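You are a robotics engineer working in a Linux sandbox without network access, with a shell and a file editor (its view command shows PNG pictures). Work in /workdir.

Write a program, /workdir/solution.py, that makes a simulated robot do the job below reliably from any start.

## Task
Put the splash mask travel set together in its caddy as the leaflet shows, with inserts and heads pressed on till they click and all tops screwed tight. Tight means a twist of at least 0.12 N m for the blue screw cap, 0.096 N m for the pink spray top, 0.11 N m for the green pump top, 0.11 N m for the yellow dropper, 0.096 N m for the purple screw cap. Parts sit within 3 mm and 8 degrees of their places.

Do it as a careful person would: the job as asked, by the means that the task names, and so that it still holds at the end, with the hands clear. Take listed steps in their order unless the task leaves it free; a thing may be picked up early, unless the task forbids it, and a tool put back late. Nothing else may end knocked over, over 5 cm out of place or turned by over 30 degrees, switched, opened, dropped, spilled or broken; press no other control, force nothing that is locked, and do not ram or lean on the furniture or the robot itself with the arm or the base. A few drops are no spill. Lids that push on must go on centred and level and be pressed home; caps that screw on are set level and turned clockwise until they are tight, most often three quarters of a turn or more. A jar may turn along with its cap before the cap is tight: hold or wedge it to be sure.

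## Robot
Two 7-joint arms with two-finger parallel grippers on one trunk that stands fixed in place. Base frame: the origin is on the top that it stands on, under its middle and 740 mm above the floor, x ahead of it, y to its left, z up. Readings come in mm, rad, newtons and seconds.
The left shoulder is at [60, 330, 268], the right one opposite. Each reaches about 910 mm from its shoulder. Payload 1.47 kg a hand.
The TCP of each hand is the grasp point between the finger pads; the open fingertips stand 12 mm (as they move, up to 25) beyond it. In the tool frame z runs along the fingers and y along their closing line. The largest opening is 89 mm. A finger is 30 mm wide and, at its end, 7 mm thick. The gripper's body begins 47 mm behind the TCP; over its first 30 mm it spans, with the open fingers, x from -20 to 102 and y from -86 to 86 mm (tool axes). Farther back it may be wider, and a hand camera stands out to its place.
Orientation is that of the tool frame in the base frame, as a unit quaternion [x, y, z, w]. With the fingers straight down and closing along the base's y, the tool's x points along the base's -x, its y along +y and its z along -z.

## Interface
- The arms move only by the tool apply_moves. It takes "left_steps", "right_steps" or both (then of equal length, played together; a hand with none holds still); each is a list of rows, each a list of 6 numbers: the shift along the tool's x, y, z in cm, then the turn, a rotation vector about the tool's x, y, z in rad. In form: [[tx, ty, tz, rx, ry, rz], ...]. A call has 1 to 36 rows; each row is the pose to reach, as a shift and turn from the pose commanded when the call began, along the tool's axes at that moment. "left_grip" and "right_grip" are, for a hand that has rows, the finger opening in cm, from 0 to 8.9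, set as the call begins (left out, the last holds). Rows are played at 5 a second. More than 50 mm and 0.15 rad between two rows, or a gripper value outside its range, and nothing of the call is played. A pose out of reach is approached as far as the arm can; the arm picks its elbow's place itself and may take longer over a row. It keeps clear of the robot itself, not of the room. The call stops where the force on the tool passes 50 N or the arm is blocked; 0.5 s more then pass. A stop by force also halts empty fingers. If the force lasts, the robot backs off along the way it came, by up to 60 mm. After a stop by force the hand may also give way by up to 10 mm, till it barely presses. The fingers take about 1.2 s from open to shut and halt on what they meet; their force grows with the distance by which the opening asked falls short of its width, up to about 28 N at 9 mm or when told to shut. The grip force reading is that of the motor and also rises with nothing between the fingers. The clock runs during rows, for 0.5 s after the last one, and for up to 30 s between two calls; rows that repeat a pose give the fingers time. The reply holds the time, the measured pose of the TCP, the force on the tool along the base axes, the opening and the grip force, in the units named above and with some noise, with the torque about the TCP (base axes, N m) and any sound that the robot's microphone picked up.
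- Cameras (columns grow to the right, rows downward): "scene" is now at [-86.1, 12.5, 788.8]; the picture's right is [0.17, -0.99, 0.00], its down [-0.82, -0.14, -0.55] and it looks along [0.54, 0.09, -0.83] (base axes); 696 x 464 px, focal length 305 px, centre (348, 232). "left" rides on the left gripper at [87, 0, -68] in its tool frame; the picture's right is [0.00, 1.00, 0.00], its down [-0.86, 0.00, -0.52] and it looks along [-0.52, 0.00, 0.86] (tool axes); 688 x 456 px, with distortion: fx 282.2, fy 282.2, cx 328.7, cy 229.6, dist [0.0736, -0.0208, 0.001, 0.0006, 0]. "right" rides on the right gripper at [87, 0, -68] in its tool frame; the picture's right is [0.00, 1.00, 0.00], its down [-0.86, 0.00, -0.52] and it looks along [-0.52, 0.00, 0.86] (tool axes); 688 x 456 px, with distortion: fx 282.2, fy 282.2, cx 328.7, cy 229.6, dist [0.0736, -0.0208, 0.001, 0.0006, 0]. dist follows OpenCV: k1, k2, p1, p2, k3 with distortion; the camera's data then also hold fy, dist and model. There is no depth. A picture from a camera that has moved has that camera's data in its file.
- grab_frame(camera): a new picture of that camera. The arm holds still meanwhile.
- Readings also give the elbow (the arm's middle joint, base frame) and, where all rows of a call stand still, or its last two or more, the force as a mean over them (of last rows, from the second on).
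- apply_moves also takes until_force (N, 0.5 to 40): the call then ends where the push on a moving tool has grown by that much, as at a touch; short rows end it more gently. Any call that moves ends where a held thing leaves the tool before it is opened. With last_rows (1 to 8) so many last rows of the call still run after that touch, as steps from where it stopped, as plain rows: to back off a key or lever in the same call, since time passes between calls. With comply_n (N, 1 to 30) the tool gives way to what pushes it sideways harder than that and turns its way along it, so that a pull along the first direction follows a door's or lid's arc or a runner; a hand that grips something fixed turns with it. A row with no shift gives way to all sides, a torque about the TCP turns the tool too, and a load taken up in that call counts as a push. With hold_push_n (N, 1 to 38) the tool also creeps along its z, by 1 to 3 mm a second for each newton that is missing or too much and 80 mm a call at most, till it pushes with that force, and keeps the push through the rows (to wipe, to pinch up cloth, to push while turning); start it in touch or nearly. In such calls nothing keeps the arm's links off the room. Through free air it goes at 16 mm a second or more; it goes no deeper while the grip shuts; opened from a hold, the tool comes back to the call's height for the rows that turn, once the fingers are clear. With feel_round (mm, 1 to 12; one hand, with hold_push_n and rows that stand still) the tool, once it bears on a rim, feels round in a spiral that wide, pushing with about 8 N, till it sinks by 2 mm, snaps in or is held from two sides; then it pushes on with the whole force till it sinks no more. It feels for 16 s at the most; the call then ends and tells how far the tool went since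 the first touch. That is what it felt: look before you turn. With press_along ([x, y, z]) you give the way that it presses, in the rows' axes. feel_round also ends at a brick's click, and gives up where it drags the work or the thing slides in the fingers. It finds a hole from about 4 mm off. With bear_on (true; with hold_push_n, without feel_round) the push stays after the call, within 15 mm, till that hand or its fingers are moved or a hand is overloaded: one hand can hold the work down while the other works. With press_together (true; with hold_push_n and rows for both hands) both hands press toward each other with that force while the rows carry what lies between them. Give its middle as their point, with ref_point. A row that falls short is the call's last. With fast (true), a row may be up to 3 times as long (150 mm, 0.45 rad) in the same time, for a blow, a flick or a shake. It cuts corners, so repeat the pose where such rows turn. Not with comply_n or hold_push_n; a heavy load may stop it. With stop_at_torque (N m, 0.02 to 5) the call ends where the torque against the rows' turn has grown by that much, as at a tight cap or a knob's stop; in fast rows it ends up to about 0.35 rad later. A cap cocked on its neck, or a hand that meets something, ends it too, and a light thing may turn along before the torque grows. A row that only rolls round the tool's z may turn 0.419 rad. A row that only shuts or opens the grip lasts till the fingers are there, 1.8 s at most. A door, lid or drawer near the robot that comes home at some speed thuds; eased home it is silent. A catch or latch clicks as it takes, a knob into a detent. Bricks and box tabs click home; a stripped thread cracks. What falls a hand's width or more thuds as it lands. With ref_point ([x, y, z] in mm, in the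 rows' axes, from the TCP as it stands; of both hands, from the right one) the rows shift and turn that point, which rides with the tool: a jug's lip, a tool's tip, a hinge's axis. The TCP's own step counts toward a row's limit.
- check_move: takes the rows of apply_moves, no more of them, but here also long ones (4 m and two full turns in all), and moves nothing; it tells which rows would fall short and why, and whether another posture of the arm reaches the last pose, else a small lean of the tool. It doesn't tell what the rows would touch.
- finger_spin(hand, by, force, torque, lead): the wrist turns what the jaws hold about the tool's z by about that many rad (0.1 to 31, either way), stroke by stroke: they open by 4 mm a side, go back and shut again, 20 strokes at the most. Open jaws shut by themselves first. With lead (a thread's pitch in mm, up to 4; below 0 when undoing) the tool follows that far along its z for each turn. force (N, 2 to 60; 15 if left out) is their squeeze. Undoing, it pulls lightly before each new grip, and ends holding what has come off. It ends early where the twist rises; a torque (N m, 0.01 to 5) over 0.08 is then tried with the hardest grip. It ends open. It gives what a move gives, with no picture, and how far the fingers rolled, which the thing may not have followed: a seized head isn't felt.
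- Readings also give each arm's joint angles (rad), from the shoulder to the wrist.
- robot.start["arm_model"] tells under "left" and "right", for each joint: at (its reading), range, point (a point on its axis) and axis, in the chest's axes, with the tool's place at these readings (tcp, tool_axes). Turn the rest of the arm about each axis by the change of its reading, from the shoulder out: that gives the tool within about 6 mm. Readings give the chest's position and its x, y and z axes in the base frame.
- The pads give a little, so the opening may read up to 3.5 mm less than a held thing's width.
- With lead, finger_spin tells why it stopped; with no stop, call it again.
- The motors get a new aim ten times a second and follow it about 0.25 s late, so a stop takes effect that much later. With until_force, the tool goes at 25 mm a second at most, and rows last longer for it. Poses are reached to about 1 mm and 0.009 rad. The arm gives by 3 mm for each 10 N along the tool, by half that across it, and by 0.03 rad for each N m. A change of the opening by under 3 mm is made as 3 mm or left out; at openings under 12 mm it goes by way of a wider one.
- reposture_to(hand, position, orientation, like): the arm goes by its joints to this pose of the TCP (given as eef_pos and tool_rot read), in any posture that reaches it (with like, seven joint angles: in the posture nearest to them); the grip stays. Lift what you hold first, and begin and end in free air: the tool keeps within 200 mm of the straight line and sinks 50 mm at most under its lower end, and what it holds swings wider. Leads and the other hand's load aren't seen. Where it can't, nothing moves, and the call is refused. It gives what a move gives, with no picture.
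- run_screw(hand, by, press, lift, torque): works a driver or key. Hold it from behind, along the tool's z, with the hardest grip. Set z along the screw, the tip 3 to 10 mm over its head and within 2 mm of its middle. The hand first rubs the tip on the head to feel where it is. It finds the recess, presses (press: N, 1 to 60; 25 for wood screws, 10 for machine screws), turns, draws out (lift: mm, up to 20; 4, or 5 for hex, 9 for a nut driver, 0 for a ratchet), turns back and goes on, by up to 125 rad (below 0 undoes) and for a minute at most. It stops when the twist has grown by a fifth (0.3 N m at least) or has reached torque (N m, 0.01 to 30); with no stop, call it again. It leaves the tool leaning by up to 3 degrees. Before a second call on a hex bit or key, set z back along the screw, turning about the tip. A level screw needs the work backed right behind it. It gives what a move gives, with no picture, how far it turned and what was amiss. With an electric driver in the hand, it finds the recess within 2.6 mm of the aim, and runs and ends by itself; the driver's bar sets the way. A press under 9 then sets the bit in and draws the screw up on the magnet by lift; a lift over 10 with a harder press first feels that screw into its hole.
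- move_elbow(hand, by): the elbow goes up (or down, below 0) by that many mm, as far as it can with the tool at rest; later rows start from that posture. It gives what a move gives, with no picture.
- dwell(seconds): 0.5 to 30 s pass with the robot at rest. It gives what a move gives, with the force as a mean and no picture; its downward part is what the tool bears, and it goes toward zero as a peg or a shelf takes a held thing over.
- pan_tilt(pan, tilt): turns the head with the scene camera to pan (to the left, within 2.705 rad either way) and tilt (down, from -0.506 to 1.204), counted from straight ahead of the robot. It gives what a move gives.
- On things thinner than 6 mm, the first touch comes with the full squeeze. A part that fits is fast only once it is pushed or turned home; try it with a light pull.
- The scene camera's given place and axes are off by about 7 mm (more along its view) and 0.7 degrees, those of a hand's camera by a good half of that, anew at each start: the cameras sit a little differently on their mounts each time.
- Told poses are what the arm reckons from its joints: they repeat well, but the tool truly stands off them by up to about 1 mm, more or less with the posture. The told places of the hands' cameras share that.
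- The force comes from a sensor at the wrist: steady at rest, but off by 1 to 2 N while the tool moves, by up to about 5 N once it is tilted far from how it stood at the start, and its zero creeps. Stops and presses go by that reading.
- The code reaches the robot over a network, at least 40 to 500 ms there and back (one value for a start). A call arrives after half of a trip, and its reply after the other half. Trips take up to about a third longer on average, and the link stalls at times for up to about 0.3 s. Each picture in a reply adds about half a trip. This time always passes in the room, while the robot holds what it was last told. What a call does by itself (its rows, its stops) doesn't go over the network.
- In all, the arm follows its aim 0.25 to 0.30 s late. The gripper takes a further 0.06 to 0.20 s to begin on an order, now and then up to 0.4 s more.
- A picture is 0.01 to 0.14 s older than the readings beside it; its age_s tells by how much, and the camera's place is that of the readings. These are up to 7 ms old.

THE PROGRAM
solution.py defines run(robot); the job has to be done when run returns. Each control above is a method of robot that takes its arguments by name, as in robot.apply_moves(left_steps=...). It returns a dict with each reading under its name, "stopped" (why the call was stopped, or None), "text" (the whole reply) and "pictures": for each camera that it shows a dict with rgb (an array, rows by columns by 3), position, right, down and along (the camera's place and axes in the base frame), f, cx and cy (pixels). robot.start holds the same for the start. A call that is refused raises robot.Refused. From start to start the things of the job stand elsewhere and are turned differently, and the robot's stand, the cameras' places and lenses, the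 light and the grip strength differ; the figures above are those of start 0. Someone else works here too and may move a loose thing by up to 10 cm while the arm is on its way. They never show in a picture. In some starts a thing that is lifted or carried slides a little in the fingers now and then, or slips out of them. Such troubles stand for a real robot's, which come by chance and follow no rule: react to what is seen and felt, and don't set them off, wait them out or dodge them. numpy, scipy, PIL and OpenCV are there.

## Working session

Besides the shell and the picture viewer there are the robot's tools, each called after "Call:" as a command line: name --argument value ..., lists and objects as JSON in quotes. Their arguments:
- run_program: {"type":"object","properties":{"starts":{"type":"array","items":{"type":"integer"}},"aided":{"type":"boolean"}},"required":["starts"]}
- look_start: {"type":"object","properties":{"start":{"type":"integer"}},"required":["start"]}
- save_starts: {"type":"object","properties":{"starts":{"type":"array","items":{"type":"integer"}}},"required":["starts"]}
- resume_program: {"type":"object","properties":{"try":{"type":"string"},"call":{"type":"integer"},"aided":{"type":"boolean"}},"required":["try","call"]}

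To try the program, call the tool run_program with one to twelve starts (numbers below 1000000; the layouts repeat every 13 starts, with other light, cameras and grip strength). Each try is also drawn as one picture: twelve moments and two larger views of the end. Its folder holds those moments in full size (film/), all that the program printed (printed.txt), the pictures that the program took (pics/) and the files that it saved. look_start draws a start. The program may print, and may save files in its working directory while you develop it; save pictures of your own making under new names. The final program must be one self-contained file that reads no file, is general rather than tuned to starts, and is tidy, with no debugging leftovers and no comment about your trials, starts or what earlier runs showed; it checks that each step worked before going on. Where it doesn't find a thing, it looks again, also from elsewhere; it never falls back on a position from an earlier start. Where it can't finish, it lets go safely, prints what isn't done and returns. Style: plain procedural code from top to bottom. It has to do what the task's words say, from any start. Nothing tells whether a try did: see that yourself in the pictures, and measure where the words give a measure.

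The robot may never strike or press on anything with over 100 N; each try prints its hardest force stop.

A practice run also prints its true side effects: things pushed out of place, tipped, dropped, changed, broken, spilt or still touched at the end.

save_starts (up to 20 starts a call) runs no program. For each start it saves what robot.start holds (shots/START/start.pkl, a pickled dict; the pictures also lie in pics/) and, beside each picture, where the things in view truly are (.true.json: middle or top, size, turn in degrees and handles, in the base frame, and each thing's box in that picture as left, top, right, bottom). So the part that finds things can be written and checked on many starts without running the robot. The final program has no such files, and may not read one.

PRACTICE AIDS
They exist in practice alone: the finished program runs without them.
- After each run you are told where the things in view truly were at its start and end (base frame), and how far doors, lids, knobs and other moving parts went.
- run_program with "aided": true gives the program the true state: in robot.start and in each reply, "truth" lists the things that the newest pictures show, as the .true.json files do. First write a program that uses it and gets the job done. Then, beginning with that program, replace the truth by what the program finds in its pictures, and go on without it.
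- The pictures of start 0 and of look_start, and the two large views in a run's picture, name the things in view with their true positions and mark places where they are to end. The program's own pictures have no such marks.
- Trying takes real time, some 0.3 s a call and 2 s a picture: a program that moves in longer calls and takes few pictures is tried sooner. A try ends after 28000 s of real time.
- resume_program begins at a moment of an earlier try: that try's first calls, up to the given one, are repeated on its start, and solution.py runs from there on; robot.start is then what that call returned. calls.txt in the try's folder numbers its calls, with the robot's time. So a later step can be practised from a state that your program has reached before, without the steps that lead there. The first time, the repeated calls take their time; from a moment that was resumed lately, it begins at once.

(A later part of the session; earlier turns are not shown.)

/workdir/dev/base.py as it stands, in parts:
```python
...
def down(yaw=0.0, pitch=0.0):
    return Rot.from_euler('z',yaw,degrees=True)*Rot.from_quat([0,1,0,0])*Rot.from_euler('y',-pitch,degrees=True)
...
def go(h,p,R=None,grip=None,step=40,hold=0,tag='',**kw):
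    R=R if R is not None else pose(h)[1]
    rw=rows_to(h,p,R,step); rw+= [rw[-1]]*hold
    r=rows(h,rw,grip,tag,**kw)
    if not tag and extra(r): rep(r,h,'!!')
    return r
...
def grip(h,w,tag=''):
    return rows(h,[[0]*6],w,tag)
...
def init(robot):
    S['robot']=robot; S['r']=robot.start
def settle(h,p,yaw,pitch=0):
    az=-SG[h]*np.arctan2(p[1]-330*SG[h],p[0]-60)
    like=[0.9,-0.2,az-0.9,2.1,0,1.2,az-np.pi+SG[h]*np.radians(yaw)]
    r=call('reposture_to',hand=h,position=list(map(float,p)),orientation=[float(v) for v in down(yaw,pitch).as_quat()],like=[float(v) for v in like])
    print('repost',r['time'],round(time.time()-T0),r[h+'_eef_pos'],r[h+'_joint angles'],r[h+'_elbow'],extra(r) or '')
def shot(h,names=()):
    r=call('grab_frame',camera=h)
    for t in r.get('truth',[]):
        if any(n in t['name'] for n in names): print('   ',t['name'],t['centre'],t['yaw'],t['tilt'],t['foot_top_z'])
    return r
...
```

```bash
cd /workdir; grep -v '^repost' runs/009*/printed.txt | sed -e 's/stopped in row/stop/; s/(left hand): the force on the tool changed.*/F/; s/(left hand): the torque grew.*/T/' | cut -c1-170
```

```text
grip ball 106.1 16 l [404.7, 326.3, 90.8] F [-0.9, -0.1, 0.4] T [0.02, -0.13, 0.01] op 18.1 gf 27.9 
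touch 112.1 31 l [474.4, 26.2, 109.6] F [-0.2, 0.2, 0.9] T [0.01, -0.01, 0.01] op 18.1 gf 28.3 ["stop 4 F
press15 113.9 40 l [475.7, 26.1, 109.2] F [-3.6, 3.4, 15.1] T [0.06, 0.11, 0.01] op 18.1 gf 27.7 
press22 115.6 48 l [475.6, 26.0, 108.0] F [-6.3, 6.0, 22.5] T [0.08, 0.16, 0.0] op 18.1 gf 28.1 ['heard: snap']
rest 116.5 53 l [475.6, 26.0, 108.0] F [-6.2, 6.1, 22.6] T [0.06, 0.18, 0.01] op 18.1 gf 28.1 
unload 117.4 58 l [473.9, 27.1, 108.8] F [0.7, -0.1, -0.5] T [-0.05, -0.17, 0.02] op 18.1 gf 27.7 
    purple ball insert [474.0, 27.0, 85.0] 90.0 0 [74.0, 96.0]
grip wiper 125.2 75 l [405.3, 273.7, 90.6] F [-0.3, 0.6, 0.5] T [-0.08, -0.04, 0.02] op 20.0 gf 28.1 
touch 130.7 88 l [474.5, -35.5, 109.1] F [-0.5, 0.5, 3.0] T [0.0, -0.06, 0.0] op 20.0 gf 28.1 
press15 132.4 96 l [476.2, -36.7, 108.8] F [-3.2, 2.2, 15.2] T [0.05, -0.04, 0.0] op 20.0 gf 27.6 
press22 134.1 104 l [475.6, -36.8, 105.2] F [-4.7, 4.5, 20.7] T [0.15, 0.11, 0.0] op 20.0 gf 28.2 ['heard: snap']
rest 135.0 108 l [475.6, -36.8, 105.2] F [-5.0, 4.4, 20.5] T [0.17, 0.08, 0.01] op 20.0 gf 27.9 
unload 135.9 112 l [474.4, -35.3, 105.4] F [0.5, -0.7, 2.7] T [-0.01, -0.09, 0.01] op 20.0 gf 27.8 
    yellow dropper wiper [473.0, -34.0, 82.0] 90.0 0 [74.0, 90.0]
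grip reducer 144.5 130 l [405.0, 222.3, 90.2] F [-0.4, 0.1, 0.2] T [-0.01, -0.05, 0.0] op 23.2 gf 27.7 
touch 151.2 145 l [412.8, -35.9, 135.7] F [-0.7, 0.8, 4.0] T [0.01, -0.02, 0.0] op 23.2 gf 28.0 
press15 152.9 153 l [414.4, -36.7, 135.2] F [-2.0, 2.8, 14.4] T [0.11, 0.01, 0.0] op 23.2 gf 27.7 
press22 154.7 162 l [414.0, -37.4, 131.4] F [-4.1, 3.7, 19.6] T [0.14, 0.04, 0.0] op 23.2 gf 28.0 ['heard: snap']
rest 155.6 166 l [414.0, -37.4, 131.4] F [-3.8, 3.9, 19.2] T [0.12, 0.09, 0.0] op 23.2 gf 27.6 
unload 156.5 170 l [412.5, -35.1, 131.3] F [0.4, -0.1, 0.8] T [-0.01, -0.11, 0.0] op 23.2 gf 27.9 
    blue flow reducer [411.0, -35.0, 108.0] 90.0 0 [100.0, 116.0]
grip green pump 166.6 188 l [341.1, 274.6, 92.9] F [-0.5, 0.2, 0.0] T [-0.03, -0.08, 0.0] op 30.0 gf 27.6 
over 170.8 197 l [412.2, 89.8, 183.5] F [0.1, 0.3, 0.2] T [-0.04, 0.01, 0.02] op 30.0 gf 28.0 
near 173.6 203 l [411.7, 88.4, 132.5] F [-0.5, -0.3, 0.4] T [0.05, -0.1, 0.01] op 30.0 gf 28.7 
touch 174.9 208 l [412.1, 88.2, 128.6] F [0.0, -0.1, 0.0] T [0.02, 0.0, 0.0] op 30.0 gf 28.3 ["stop 3 F
    green pump top [412.0, 87.0, 93.0] 120.0 0 [52.0, 135.0]
turn 178.4 223 l [412.1, 88.7, 126.0] F [-0.3, 0.4, 0.2] T [-0.05, -0.04, 0.0] op 30.0 gf 27.2 
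tot 2.6 [0.628, 0.007, -0.028, 2.351, 0.003, 0.784, 0.094]
turn 181.7 233 l [412.4, 88.7, 124.9] F [-0.2, 0.0, -0.4] T [-0.01, -0.03, 0.01] op 30.0 gf 28.2 
tot 5.2 [0.585, 0.009, 0.016, 2.353, 0.0, 0.78, -2.503]
regrip 188.9 248 l [412.1, 89.5, 124.9] F [0.0, 0.1, 0.0] T [0.0, 0.01, 0.0] op 30.0 gf 27.9 
turn 194.3 273 l [412.5, 88.9, 123.7] F [0.5, 1.2, 3.8] T [0.06, 0.08, 0.03] op 30.0 gf 28.1 
tot 7.8 [0.511, 0.009, 0.089, 2.358, -0.005, 0.773, 0.096]
turn 197.6 291 l [412.1, 89.1, 122.7] F [-1.7, 1.3, 4.4] T [0.03, 0.1, 0.03] op 30.0 gf 28.1 
tot 10.4 [0.471, 0.01, 0.131, 2.36, -0.007, 0.77, -2.499]
regrip 204.8 306 l [411.4, 88.4, 120.7] F [0.3, 0.3, 0.5] T [0.02, 0.0, 0.02] op 29.5 gf 27.9 
turn 208.5 325 l [412.0, 89.7, 119.5] F [0.6, 2.9, 3.1] T [0.22, -0.03, 0.03] op 29.5 gf 28.0 
tot 13.0 [0.429, 0.017, 0.173, 2.361, -0.01, 0.764, 0.098]
turn 210.8 334 l [412.1, 88.8, 119.1] F [0.1, 0.5, 1.1] T [0.0, 0.02, -0.16] op 29.5 gf 28.3 ['stop 9 T
tot 14.42 [0.405, 0.017, 0.197, 2.365, -0.01, 0.757, -1.325]
step 212.0 338 l [412.2, 89.0, 119.1] F [-0.2, 0.1, 0.4] T [-0.05, -0.04, 0.02] op 29.5 gf 27.8 
step 213.1 342 l [412.2, 89.2, 119.1] F [-0.4, 0.6, 0.5] T [-0.06, -0.02, 0.17] op 29.5 gf 27.4 
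step 214.4 346 l [412.3, 89.3, 119.0] F [-0.4, 0.3, -0.1] T [-0.02, -0.03, 0.19] op 29.5 gf 27.8 
step 215.6 351 l [412.2, 89.4, 118.8] F [-0.2, 0.2, 0.1] T [-0.01, -0.01, 0.2] op 29.5 gf 27.9 
open 217.1 356 l [412.3, 89.4, 118.8] F [-0.3, -0.1, 0.1] T [0.01, -0.04, 0.02] op 39.6 gf 0.1 
    green travel bottle [412.0, 89.0, 59.0] 88.0 0 [16.0, 102.0]
    green pump top [412.0, 89.0, 82.0] 3.0 0 [41.0, 124.0]
grip pink spray top 227.2 373 l [340.6, 222.0, 93.2] F [-0.5, -0.2, 0.2] T [0.04, -0.07, 0.0] op 28.0 gf 28.0 
over 231.6 384 l [412.5, 27.5, 184.2] F [-0.4, 0.0, 0.2] T [0.01, -0.06, 0.02] op 28.0 gf 27.8 
near 234.3 389 l [411.7, 27.5, 133.0] F [-0.5, -0.3, 0.2] T [0.06, -0.07, 0.01] op 28.0 gf 28.2 
touch 236.2 395 l [411.6, 27.1, 121.9] F [0.1, -0.2, 0.6] T [-0.04, 0.04, 0.0] op 28.0 gf 27.6 ["stop 6 F
    pink spray top [411.0, 27.0, 88.0] 120.0 0 [45.0, 132.0]
turn 241.3 417 l [412.4, 27.1, 120.8] F [-1.4, 1.0, 4.4] T [0.08, 0.03, 0.02] op 28.0 gf 27.9 
tot 2.6 [0.583, 0.131, 0.131, 2.215, -0.03, 0.799, 0.223]
turn 244.6 432 l [412.2, 27.0, 119.8] F [-1.1, 1.9, 4.4] T [0.04, 0.08, 0.03] op 28.0 gf 27.9 
tot 5.2 [0.382, 0.136, 0.337, 2.22, -0.073, 0.791, -2.337]
regrip 252.2 451 l [411.6, 27.0, 117.9] F [-0.3, -0.1, 0.1] T [0.03, -0.03, 0.0] op 28.0 gf 27.6 
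turn 257.9 475 l [412.4, 27.0, 116.5] F [-0.3, 1.3, 2.8] T [0.05, -0.02, 0.01] op 28.0 gf 28.2 
tot 7.8 [0.501, 0.141, 0.215, 2.217, -0.045, 0.791, 0.236]
turn 260.9 488 l [412.1, 26.9, 116.3] F [-1.1, 0.0, 1.1] T [-0.04, -0.1, 0.01] op 28.0 gf 27.3 ['stop 7 T
tot 9.11 [0.396, 0.145, 0.321, 2.22, -0.07, 0.787, -1.052]
step 262.0 492 l [412.3, 27.2, 116.3] F [-0.3, 1.1, 0.5] T [-0.12, -0.06, 0.06] op 28.0 gf 27.7 
step 263.1 497 l [412.3, 27.2, 116.3] F [-0.7, 0.2, 0.4] T [-0.01, -0.11, 0.09] op 28.0 gf 28.0 
step 264.2 501 l [412.3, 27.2, 116.3] F [-0.5, 0.3, 0.6] T [-0.02, -0.08, 0.13] op 28.0 gf 28.3 
step 265.3 506 l [412.3, 27.3, 116.2] F [-0.1, 0.7, 0.2] T [-0.09, -0.02, 0.14] op 28.0 gf 28.7 
step 266.5 510 l [412.3, 27.3, 116.2] F [-0.8, 0.3, 0.8] T [-0.06, -0.1, 0.17] op 28.0 gf 28.0 
step 267.6 514 l [412.3, 27.3, 116.2] F [-1.0, -0.1, 0.3] T [-0.02, -0.12, 0.17] op 28.0 gf 28.5 
step 268.7 519 l [412.3, 27.6, 116.0] F [0.0, 0.4, 0.4] T [-0.03, -0.03, 0.34] op 28.0 gf 27.3 
open 270.0 523 l [412.3, 27.6, 115.9] F [0.1, 0.1, 0.2] T [0.0, 0.0, -0.01] op 37.9 gf 0.1 
    pink travel bottle [412.0, 27.0, 59.0] 88.0 0 [16.0, 102.0]
    pink spray top [412.0, 27.0, 84.0] -62.0 0 [41.0, 128.0]
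grip purple screw 280.2 540 l [507.4, 269.7, 47.0] F [0.0, 0.3, 0.4] T [-0.06, -0.03, 0.0] op 26.7 gf 28.4 
over 284.8 550 l [473.7, 28.2, 140.0] F [-0.7, 0.7, 0.4] T [-0.09, -0.09, 0.01] op 26.7 gf 27.6 
near 286.2 553 l [474.7, 26.3, 122.3] F [-0.3, -0.2, -0.2] T [0.03, -0.04, 0.01] op 26.7 gf 27.3 
touch 288.0 560 l [474.4, 26.9, 111.8] F [-0.5, 0.4, 0.9] T [-0.04, -0.08, 0.0] op 26.7 gf 27.8 ["stop 6 F
    purple screw cap [474.0, 27.0, 89.0] 120.0 0 [73.0, 106.0]
turn 289.6 570 l [474.4, 26.5, 111.6] F [0.1, 0.0, 1.2] T [0.03, -0.1, -0.01] op 26.7 gf 27.3 ['stop 4 T
tot 0.32 [0.89, 0.298, -0.272, 2.028, 0.103, 0.829, 2.328]
step 290.7 574 l [474.6, 26.8, 111.6] F [-0.1, 0.7, 0.5] T [0.03, -0.2, 0.03] op 26.7 gf 27.8 
step 291.8 579 l [474.5, 26.8, 111.6] F [-0.3, 0.5, 0.6] T [0.0, -0.1, 0.01] op 26.7 gf 27.6 
step 292.9 584 l [474.5, 26.8, 111.5] F [-0.7, 0.3, -0.2] T [-0.03, -0.07, 0.02] op 26.7 gf 27.9 
step 294.0 589 l [474.4, 26.8, 111.5] F [-0.6, 0.3, 0.3] T [-0.03, -0.06, 0.02] op 26.7 gf 27.6 
step 295.2 594 l [474.4, 26.8, 111.5] F [-0.6, 0.2, -0.1] T [0.0, -0.1, 0.02] op 26.7 gf 27.7 
step 296.3 598 l [474.3, 26.8, 111.5] F [-0.5, 0.3, 0.7] T [-0.03, -0.04, 0.01] op 26.7 gf 27.4 
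step 297.4 602 l [474.3, 26.9, 111.4] F [-0.3, 0.5, 0.4] T [-0.09, 0.01, 0.02] op 26.7 gf 28.0 
step 298.5 606 l [474.2, 26.9, 111.4] F [-0.4, 0.2, 0.3] T [-0.02, -0.03, 0.02] op 26.7 gf 28.2 
step 299.6 612 l [474.1, 26.9, 111.4] F [-0.2, 0.7, -0.1] T [-0.07, 0.0, 0.0] op 26.7 gf 27.7 
step 300.9 618 l [474.1, 26.9, 111.4] F [-0.4, 0.4, 0.2] T [-0.07, -0.02, 0.02] op 26.7 gf 27.8 
open 302.2 621 l [474.1, 26.9, 111.3] F [-0.4, 0.3, 0.4] T [-0.04, -0.06, 0.01] op 36.8 gf 0.0 
    purple travel bottle [474.0, 27.0, 49.0] 88.0 0 [16.0, 82.0]
    purple screw cap [474.0, 27.0, 89.0] 67.0 0 [72.0, 105.0]
grip yellow dropper 309.7 636 l [340.8, 326.2, 98.3] F [-0.3, -0.1, 0.4] T [0.02, 0.0, 0.01] op 28.8 gf 27.8 
over 314.1 647 l [474.3, -34.0, 166.0] F [-0.4, 0.4, -0.1] T [-0.05, -0.06, -0.01] op 28.8 gf 27.7 
near 316.7 654 l [473.8, -34.9, 118.0] F [-0.5, 0.6, -0.5] T [-0.08, -0.07, 0.02] op 28.8 gf 27.9 
touch 318.7 662 l [474.2, -35.2, 107.1] F [-0.1, 0.3, 1.0] T [0.0, 0.03, 0.0] op 28.8 gf 28.1 ["stop 6 F
    yellow dropper wiper [474.0, -36.0, 82.0] 90.0 0 [74.0, 90.0]
    yellow dropper [474.0, -36.0, 82.0] 120.0 0 [37.0, 127.0]
turn 324.2 687 l [474.4, -35.0, 105.9] F [-0.9, 2.5, 4.1] T [0.1, -0.03, 0.03] op 28.8 gf 28.1 
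tot 2.59 [0.794, 0.414, -0.077, 1.862, 0.03, 0.867, 0.201]
turn 327.6 702 l [473.9, -35.0, 104.7] F [-0.4, 1.2, 4.0] T [0.07, 0.1, 0.04] op 28.8 gf 27.5 
tot 5.19 [0.442, 0.429, 0.314, 1.869, -0.176, 0.867, -2.26]
regrip 334.6 714 l [474.1, -34.7, 103.2] F [-0.6, 0.1, 0.5] T [0.0, -0.07, 0.01] op 28.8 gf 27.5 
turn 338.8 735 l [474.3, -34.3, 101.9] F [-0.7, 2.2, 3.2] T [0.08, -0.01, 0.03] op 28.8 gf 27.7 
tot 7.79 [0.784, 0.415, -0.07, 1.873, 0.035, 0.853, 0.185]
turn 341.2 746 l [474.3, -34.8, 101.3] F [-0.2, 0.6, -0.1] T [-0.09, -0.02, -0.12] op 28.8 gf 27.8 ['stop 9 T
tot 9.19 [0.597, 0.419, 0.14, 1.871, -0.084, 0.855, -1.127]
step 342.3 751 l [474.3, -34.8, 101.4] F [-0.5, 0.0, 0.3] T [-0.03, -0.07, 0.0] op 28.8 gf 27.8 
step 343.4 755 l [474.3, -34.7, 101.3] F [-0.3, 0.3, 0.3] T [-0.06, -0.04, 0.15] op 28.8 gf 28.2 
step 344.5 759 l [474.4, -34.7, 101.3] F [-0.4, 0.0, 0.3] T [-0.02, -0.03, 0.18] op 28.8 gf 27.9 
step 345.6 764 l [474.4, -34.7, 101.3] F [-0.2, -0.2, 0.1] T [0.02, -0.03, 0.18] op 28.8 gf 27.9 
step 346.7 769 l [474.4, -34.7, 101.3] F [-0.4, -0.1, 0.2] T [0.02, -0.06, 0.19] op 28.8 gf 27.8 
step 347.8 774 l [474.6, -34.4, 101.3] F [-0.6, 0.4, 0.1] T [-0.05, -0.1, 0.37] op 28.8 gf 28.0 
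open 348.9 777 l [474.3, -34.6, 101.1] F [-0.3, 0.0, 0.0] T [0.0, -0.04, 0.0] op 38.8 gf 0.1 
    yellow travel bottle [474.0, -35.0, 49.0] 88.0 0 [16.0, 82.0]
    yellow dropper wiper [474.0, -35.0, 82.0] 88.0 0 [74.0, 90.0]
    yellow dropper [474.0, -35.0, 78.0] -63.0 0 [33.0, 123.0]
grip blue screw 359.3 796 l [508.4, 210.4, 42.0] F [-0.7, 0.2, 0.0] T [-0.02, -0.1, 0.0] op 32.1 gf 28.3 
over 364.0 807 l [413.1, -34.9, 154.7] F [-0.3, 0.1, 0.5] T [-0.01, -0.04, 0.02] op 32.1 gf 27.8 
near 365.2 810 l [411.8, -35.3, 144.5] F [-0.5, 0.2, 0.3] T [-0.01, -0.08, 0.02] op 32.1 gf 27.8 
touch 367.2 818 l [412.2, -35.2, 132.1] F [-0.2, 0.0, 1.1] T [0.03, -0.03, 0.02] op 32.1 gf 28.4 ["stop 7 F
    blue screw cap [412.0, -36.0, 112.0] 119.0 0 [99.0, 126.0]
turn 371.9 842 l [412.0, -34.9, 131.1] F [-0.8, 1.4, 3.5] T [0.04, 0.01, 0.04] op 32.1 gf 28.0 
tot 2.59 [0.862, 0.239, -0.063, 2.035, 0.016, 0.871, 0.288]
turn 375.6 857 l [412.3, -34.5, 129.9] F [0.9, 0.9, 3.3] T [0.09, -0.06, 0.04] op 32.1 gf 27.9 
tot 5.2 [0.602, 0.241, 0.213, 2.044, -0.075, 0.859, -2.257]
regrip 382.5 870 l [411.4, -35.2, 127.9] F [-0.4, 0.0, 0.5] T [0.01, -0.11, 0.01] op 32.1 gf 27.6 
turn 387.0 889 l [412.4, -34.3, 126.8] F [0.6, 2.5, 2.8] T [0.3, -0.18, 0.04] op 32.1 gf 27.9 
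tot 7.8 [0.853, 0.244, -0.051, 2.042, 0.005, 0.857, 0.295]
turn 389.3 900 l [412.1, -35.1, 125.9] F [0.1, 0.2, 1.1] T [-0.06, -0.18, -0.14] op 32.1 gf 27.9 ['stop 9 T
tot 9.17 [0.73, 0.243, 0.08, 2.049, -0.035, 0.845, -1.04]
step 390.4 904 l [412.1, -35.0, 125.9] F [-0.3, 0.7, 0.4] T [-0.14, -0.05, 0.01] op 32.1 gf 28.3 
step 391.6 908 l [412.4, -35.2, 125.9] F [-0.6, -0.3, 0.3] T [-0.18, -0.05, 0.17] op 32.1 gf 28.0 
step 392.7 913 l [412.5, -34.9, 125.9] F [-0.7, 0.3, 0.0] T [-0.05, -0.06, 0.18] op 32.1 gf 27.6 
step 393.8 917 l [412.4, -34.8, 125.9] F [-0.4, 0.8, 0.3] T [-0.07, 0.03, 0.2] op 32.1 gf 27.3 
open 395.1 921 l [412.4, -34.9, 125.7] F [-0.3, 0.1, 0.5] T [-0.01, -0.04, 0.0] op 42.0 gf 0.0 
    blue travel bottle [412.0, -35.0, 62.0] 88.0 0 [16.0, 108.0]
    blue screw cap [412.0, -35.0, 108.0] -58.0 0 [95.0, 122.0]
grip white 402.8 935 l [508.1, 389.6, 39.3] F [-0.3, 0.1, 1.0] T [0.01, -0.02, 0.01] op 18.1 gf 27.6 
over 408.6 947 l [411.4, 87.7, 163.3] F [-0.4, -0.2, -0.1] T [0.02, -0.05, 0.0] op 18.1 gf 27.6 
touch 411.4 959 l [412.3, 89.0, 147.0] F [-0.1, 0.3, 1.6] T [0.05, -0.03, 0.0] op 18.1 gf 27.7 ["stop 9 F
press15 413.2 966 l [413.4, 88.1, 145.3] F [-1.9, 3.0, 14.6] T [0.13, 0.01, 0.03] op 18.1 gf 27.8 ['heard: snap']
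rest 414.1 969 l [413.5, 88.2, 145.3] F [-1.9, 2.9, 14.6] T [0.13, -0.02, 0.04] op 18.1 gf 27.7 
unload 415.1 973 l [411.6, 89.1, 145.6] F [0.7, 1.2, 0.8] T [-0.07, -0.14, 0.02] op 18.1 gf 27.6 
grip hood 425.0 988 l [508.0, 329.3, 39.3] F [-0.4, -0.1, 0.1] T [0.02, -0.06, 0.0] op 22.8 gf 28.1 
over 430.8 998 l [411.6, 26.3, 160.7] F [-0.6, 0.3, 0.1] T [-0.04, -0.09, 0.01] op 22.8 gf 27.9 
    pink spray hood [411.0, 25.0, 143.0] 90.0 1 [130.0, 156.0]
touch 433.8 1006 l [412.8, 26.4, 142.9] F [-0.4, 1.2, 0.9] T [-0.13, -0.07, 0.0] op 22.8 gf 27.9 ["stop 9 F
press15 435.5 1011 l [413.6, 26.0, 137.5] F [-2.5, 4.1, 14.5] T [0.11, 0.03, 0.02] op 22.8 gf 27.7 ['heard: snap']
rest 436.4 1013 l [413.6, 26.0, 137.5] F [-2.3, 4.0, 14.6] T [0.1, 0.0, 0.02] op 22.8 gf 27.7 
unload 437.3 1016 l [412.1, 26.9, 137.8] F [-0.1, 1.2, 0.5] T [0.05, -0.2, 0.03] op 22.8 gf 27.7 
    pink spray hood [412.0, 26.0, 120.0] 90.0 0 [107.0, 133.0]
grip spatula 447.0 1032 l [406.2, 382.2, 128.1] F [-1.8, 0.5, 0.2] T [-0.06, 0.04, 0.01] op 4.1 gf 25.7 
over 452.7 1045 l [443.0, 131.9, 132.4] F [-0.6, -0.3, -0.2] T [0.04, -0.09, 0.01] op 4.1 gf 25.4 
    cream spatula [443.0, 131.0, 88.0] -180.0 0 [48.0, 128.0]
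touch 455.5 1052 l [443.0, 131.0, 104.2] F [-0.5, 0.7, 1.1] T [-0.06, -0.04, 0.01] op 4.1 gf 25.5 ["stop 9 F
    cream spatula [443.0, 129.0, 60.0] 180.0 2 [20.0, 100.0]
grip funnel 463.8 1067 l [341.5, 382.1, 109.5] F [-1.1, 0.0, 0.6] T [0.04, -0.14, 0.01] op 37.9 gf 27.9 
over 468.5 1076 l [474.9, 89.7, 113.1] F [-0.5, 0.2, 0.2] T [-0.01, -0.07, 0.01] op 37.9 gf 27.7 
    small funnel [474.0, 89.0, 73.0] 90.0 1 [48.0, 98.0]
touch 471.2 1084 l [474.5, 89.7, 85.4] F [-0.8, 0.8, 0.9] T [0.03, -0.19, 0.01] op 37.9 gf 28.2 ["stop 9 F
    small funnel [474.0, 88.0, 45.0] 90.0 0 [20.0, 70.0]
```

```bash
cd /workdir
cat >> dev/base.py <<'EOF'
class Spy:
    def __init__(s,robot): s.r=robot; s.start=robot.start; s.T={}; s.held=None; s.hand=None; s.off=None; s.n=0; s.see(robot.start); s.last=robot.start
    def see(s,r):
        if 'left_eef_pos' in r: s.last=r
        for t in r.get('truth',[]):
            n=t['name']; c=np.array(t['centre']); o=s.T.get(n)
            if n==s.held:
                h=s.hand; R=Rot.from_quat(s.last[h+'_tool_rot']); off=R.inv().apply(c-np.array(s.last[h+'_eef_pos']))
                if s.off is None or np.linalg.norm(off-s.off[0])>1.9 or abs(t['tilt']-s.off[1])>2:
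                    print('HELD',s.n,s.last['time'],n,off,'tilt',t['tilt'],'yaw',t['yaw'],'at',c,'op',s.last[h+'_opening']); s.off=(off,t['tilt'])
            elif o is not None and (np.linalg.norm(c-o['centre'])>2.5 or abs(t['tilt']-o['tilt'])>3):
                print('MOVED',s.n,s.last['time'],n,o['centre'],'->',c,'yaw',t['yaw'],'tilt',t['tilt'],'L',s.last['left_eef_pos'],'R',s.last['right_eef_pos'])
            s.T[n]=t
    def __getattr__(s,name):
        if name=='Refused': return s.r.Refused
        def f(**kw):
            r=getattr(s.r,name)(**kw); s.n+=1; s.see(r); return r
        return f
EOF
cat > dev/e7.py <<'EOF'
def run(robot):
    spy=Spy(robot); init(spy); T=spy.T
    dy=T['yellow dropper']['centre'][1]-326
    settle('left',[455,220,260],180); settle('right',[455,-220,260],-180); shot('left'); shot('right'); shot('scene')
    for h,sg in (('left',1),('right',-1)):
        for yaw,z in ((180,170),(270,140),(90,140),(20,170)):
            Y=sg*yaw; d=down(Y).apply([1,0,0])
            settle(h,[443-d[0]*25,40+dy-d[1]*25,z],Y); shot(h)
        if h=='left':
            settle(h,[450,300+dy,200],180); shot(h)
            go(h,[508,360+dy,130]); shot(h)
            go(h,[405,270+dy,170]); shot(h)
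            go(h,[341,330+dy,180]); shot(h)
            go(h,[400,350+dy,250])
    h='right'; R=down(-180)
    settle(h,[450,-200+dy,200],-180); shot(h)
    for name,H,q in (('green',86,(412,89+dy)),('pink',86,(412,27+dy)),('blue',92,(412,-35+dy)),('purple',66,(474,27+dy)),('yellow',66,(474,-35+dy))):
        z=8+H-14-22+24.5; n=name+' travel bottle'
        for k in range(3):
            p=T[n]['centre'][:2]
            go(h,[*p,170],R,grip=60); shot(h)
            if np.linalg.norm(np.subtract(p,T[n]['centre'][:2]))>2: continue
            go(h,[*p,8+H+30],down(-180+(T[n]['yaw']+45)%90-45))
            if np.linalg.norm(np.subtract(p,T[n]['centre'][:2]))>2: continue
            break
        go(h,[*p,z],step=20)
        spy.held,spy.hand,spy.off=n,h,None
        grip(h,0); shot(h)
        go(h,[*p,z+105],R)
        go(h,[*q,z+105],R)
        go(h,[*q,z+40],R); shot(h)
        go(h,[*q,z+5],R,step=4,until_force=8,tag='down')
        spy.held=None
        grip(h,44)
        go(h,[*q,170],R)
    shot(h)
EOF
cat dev/base.py dev/e7.py > solution.py
```

```text
(no output)
```

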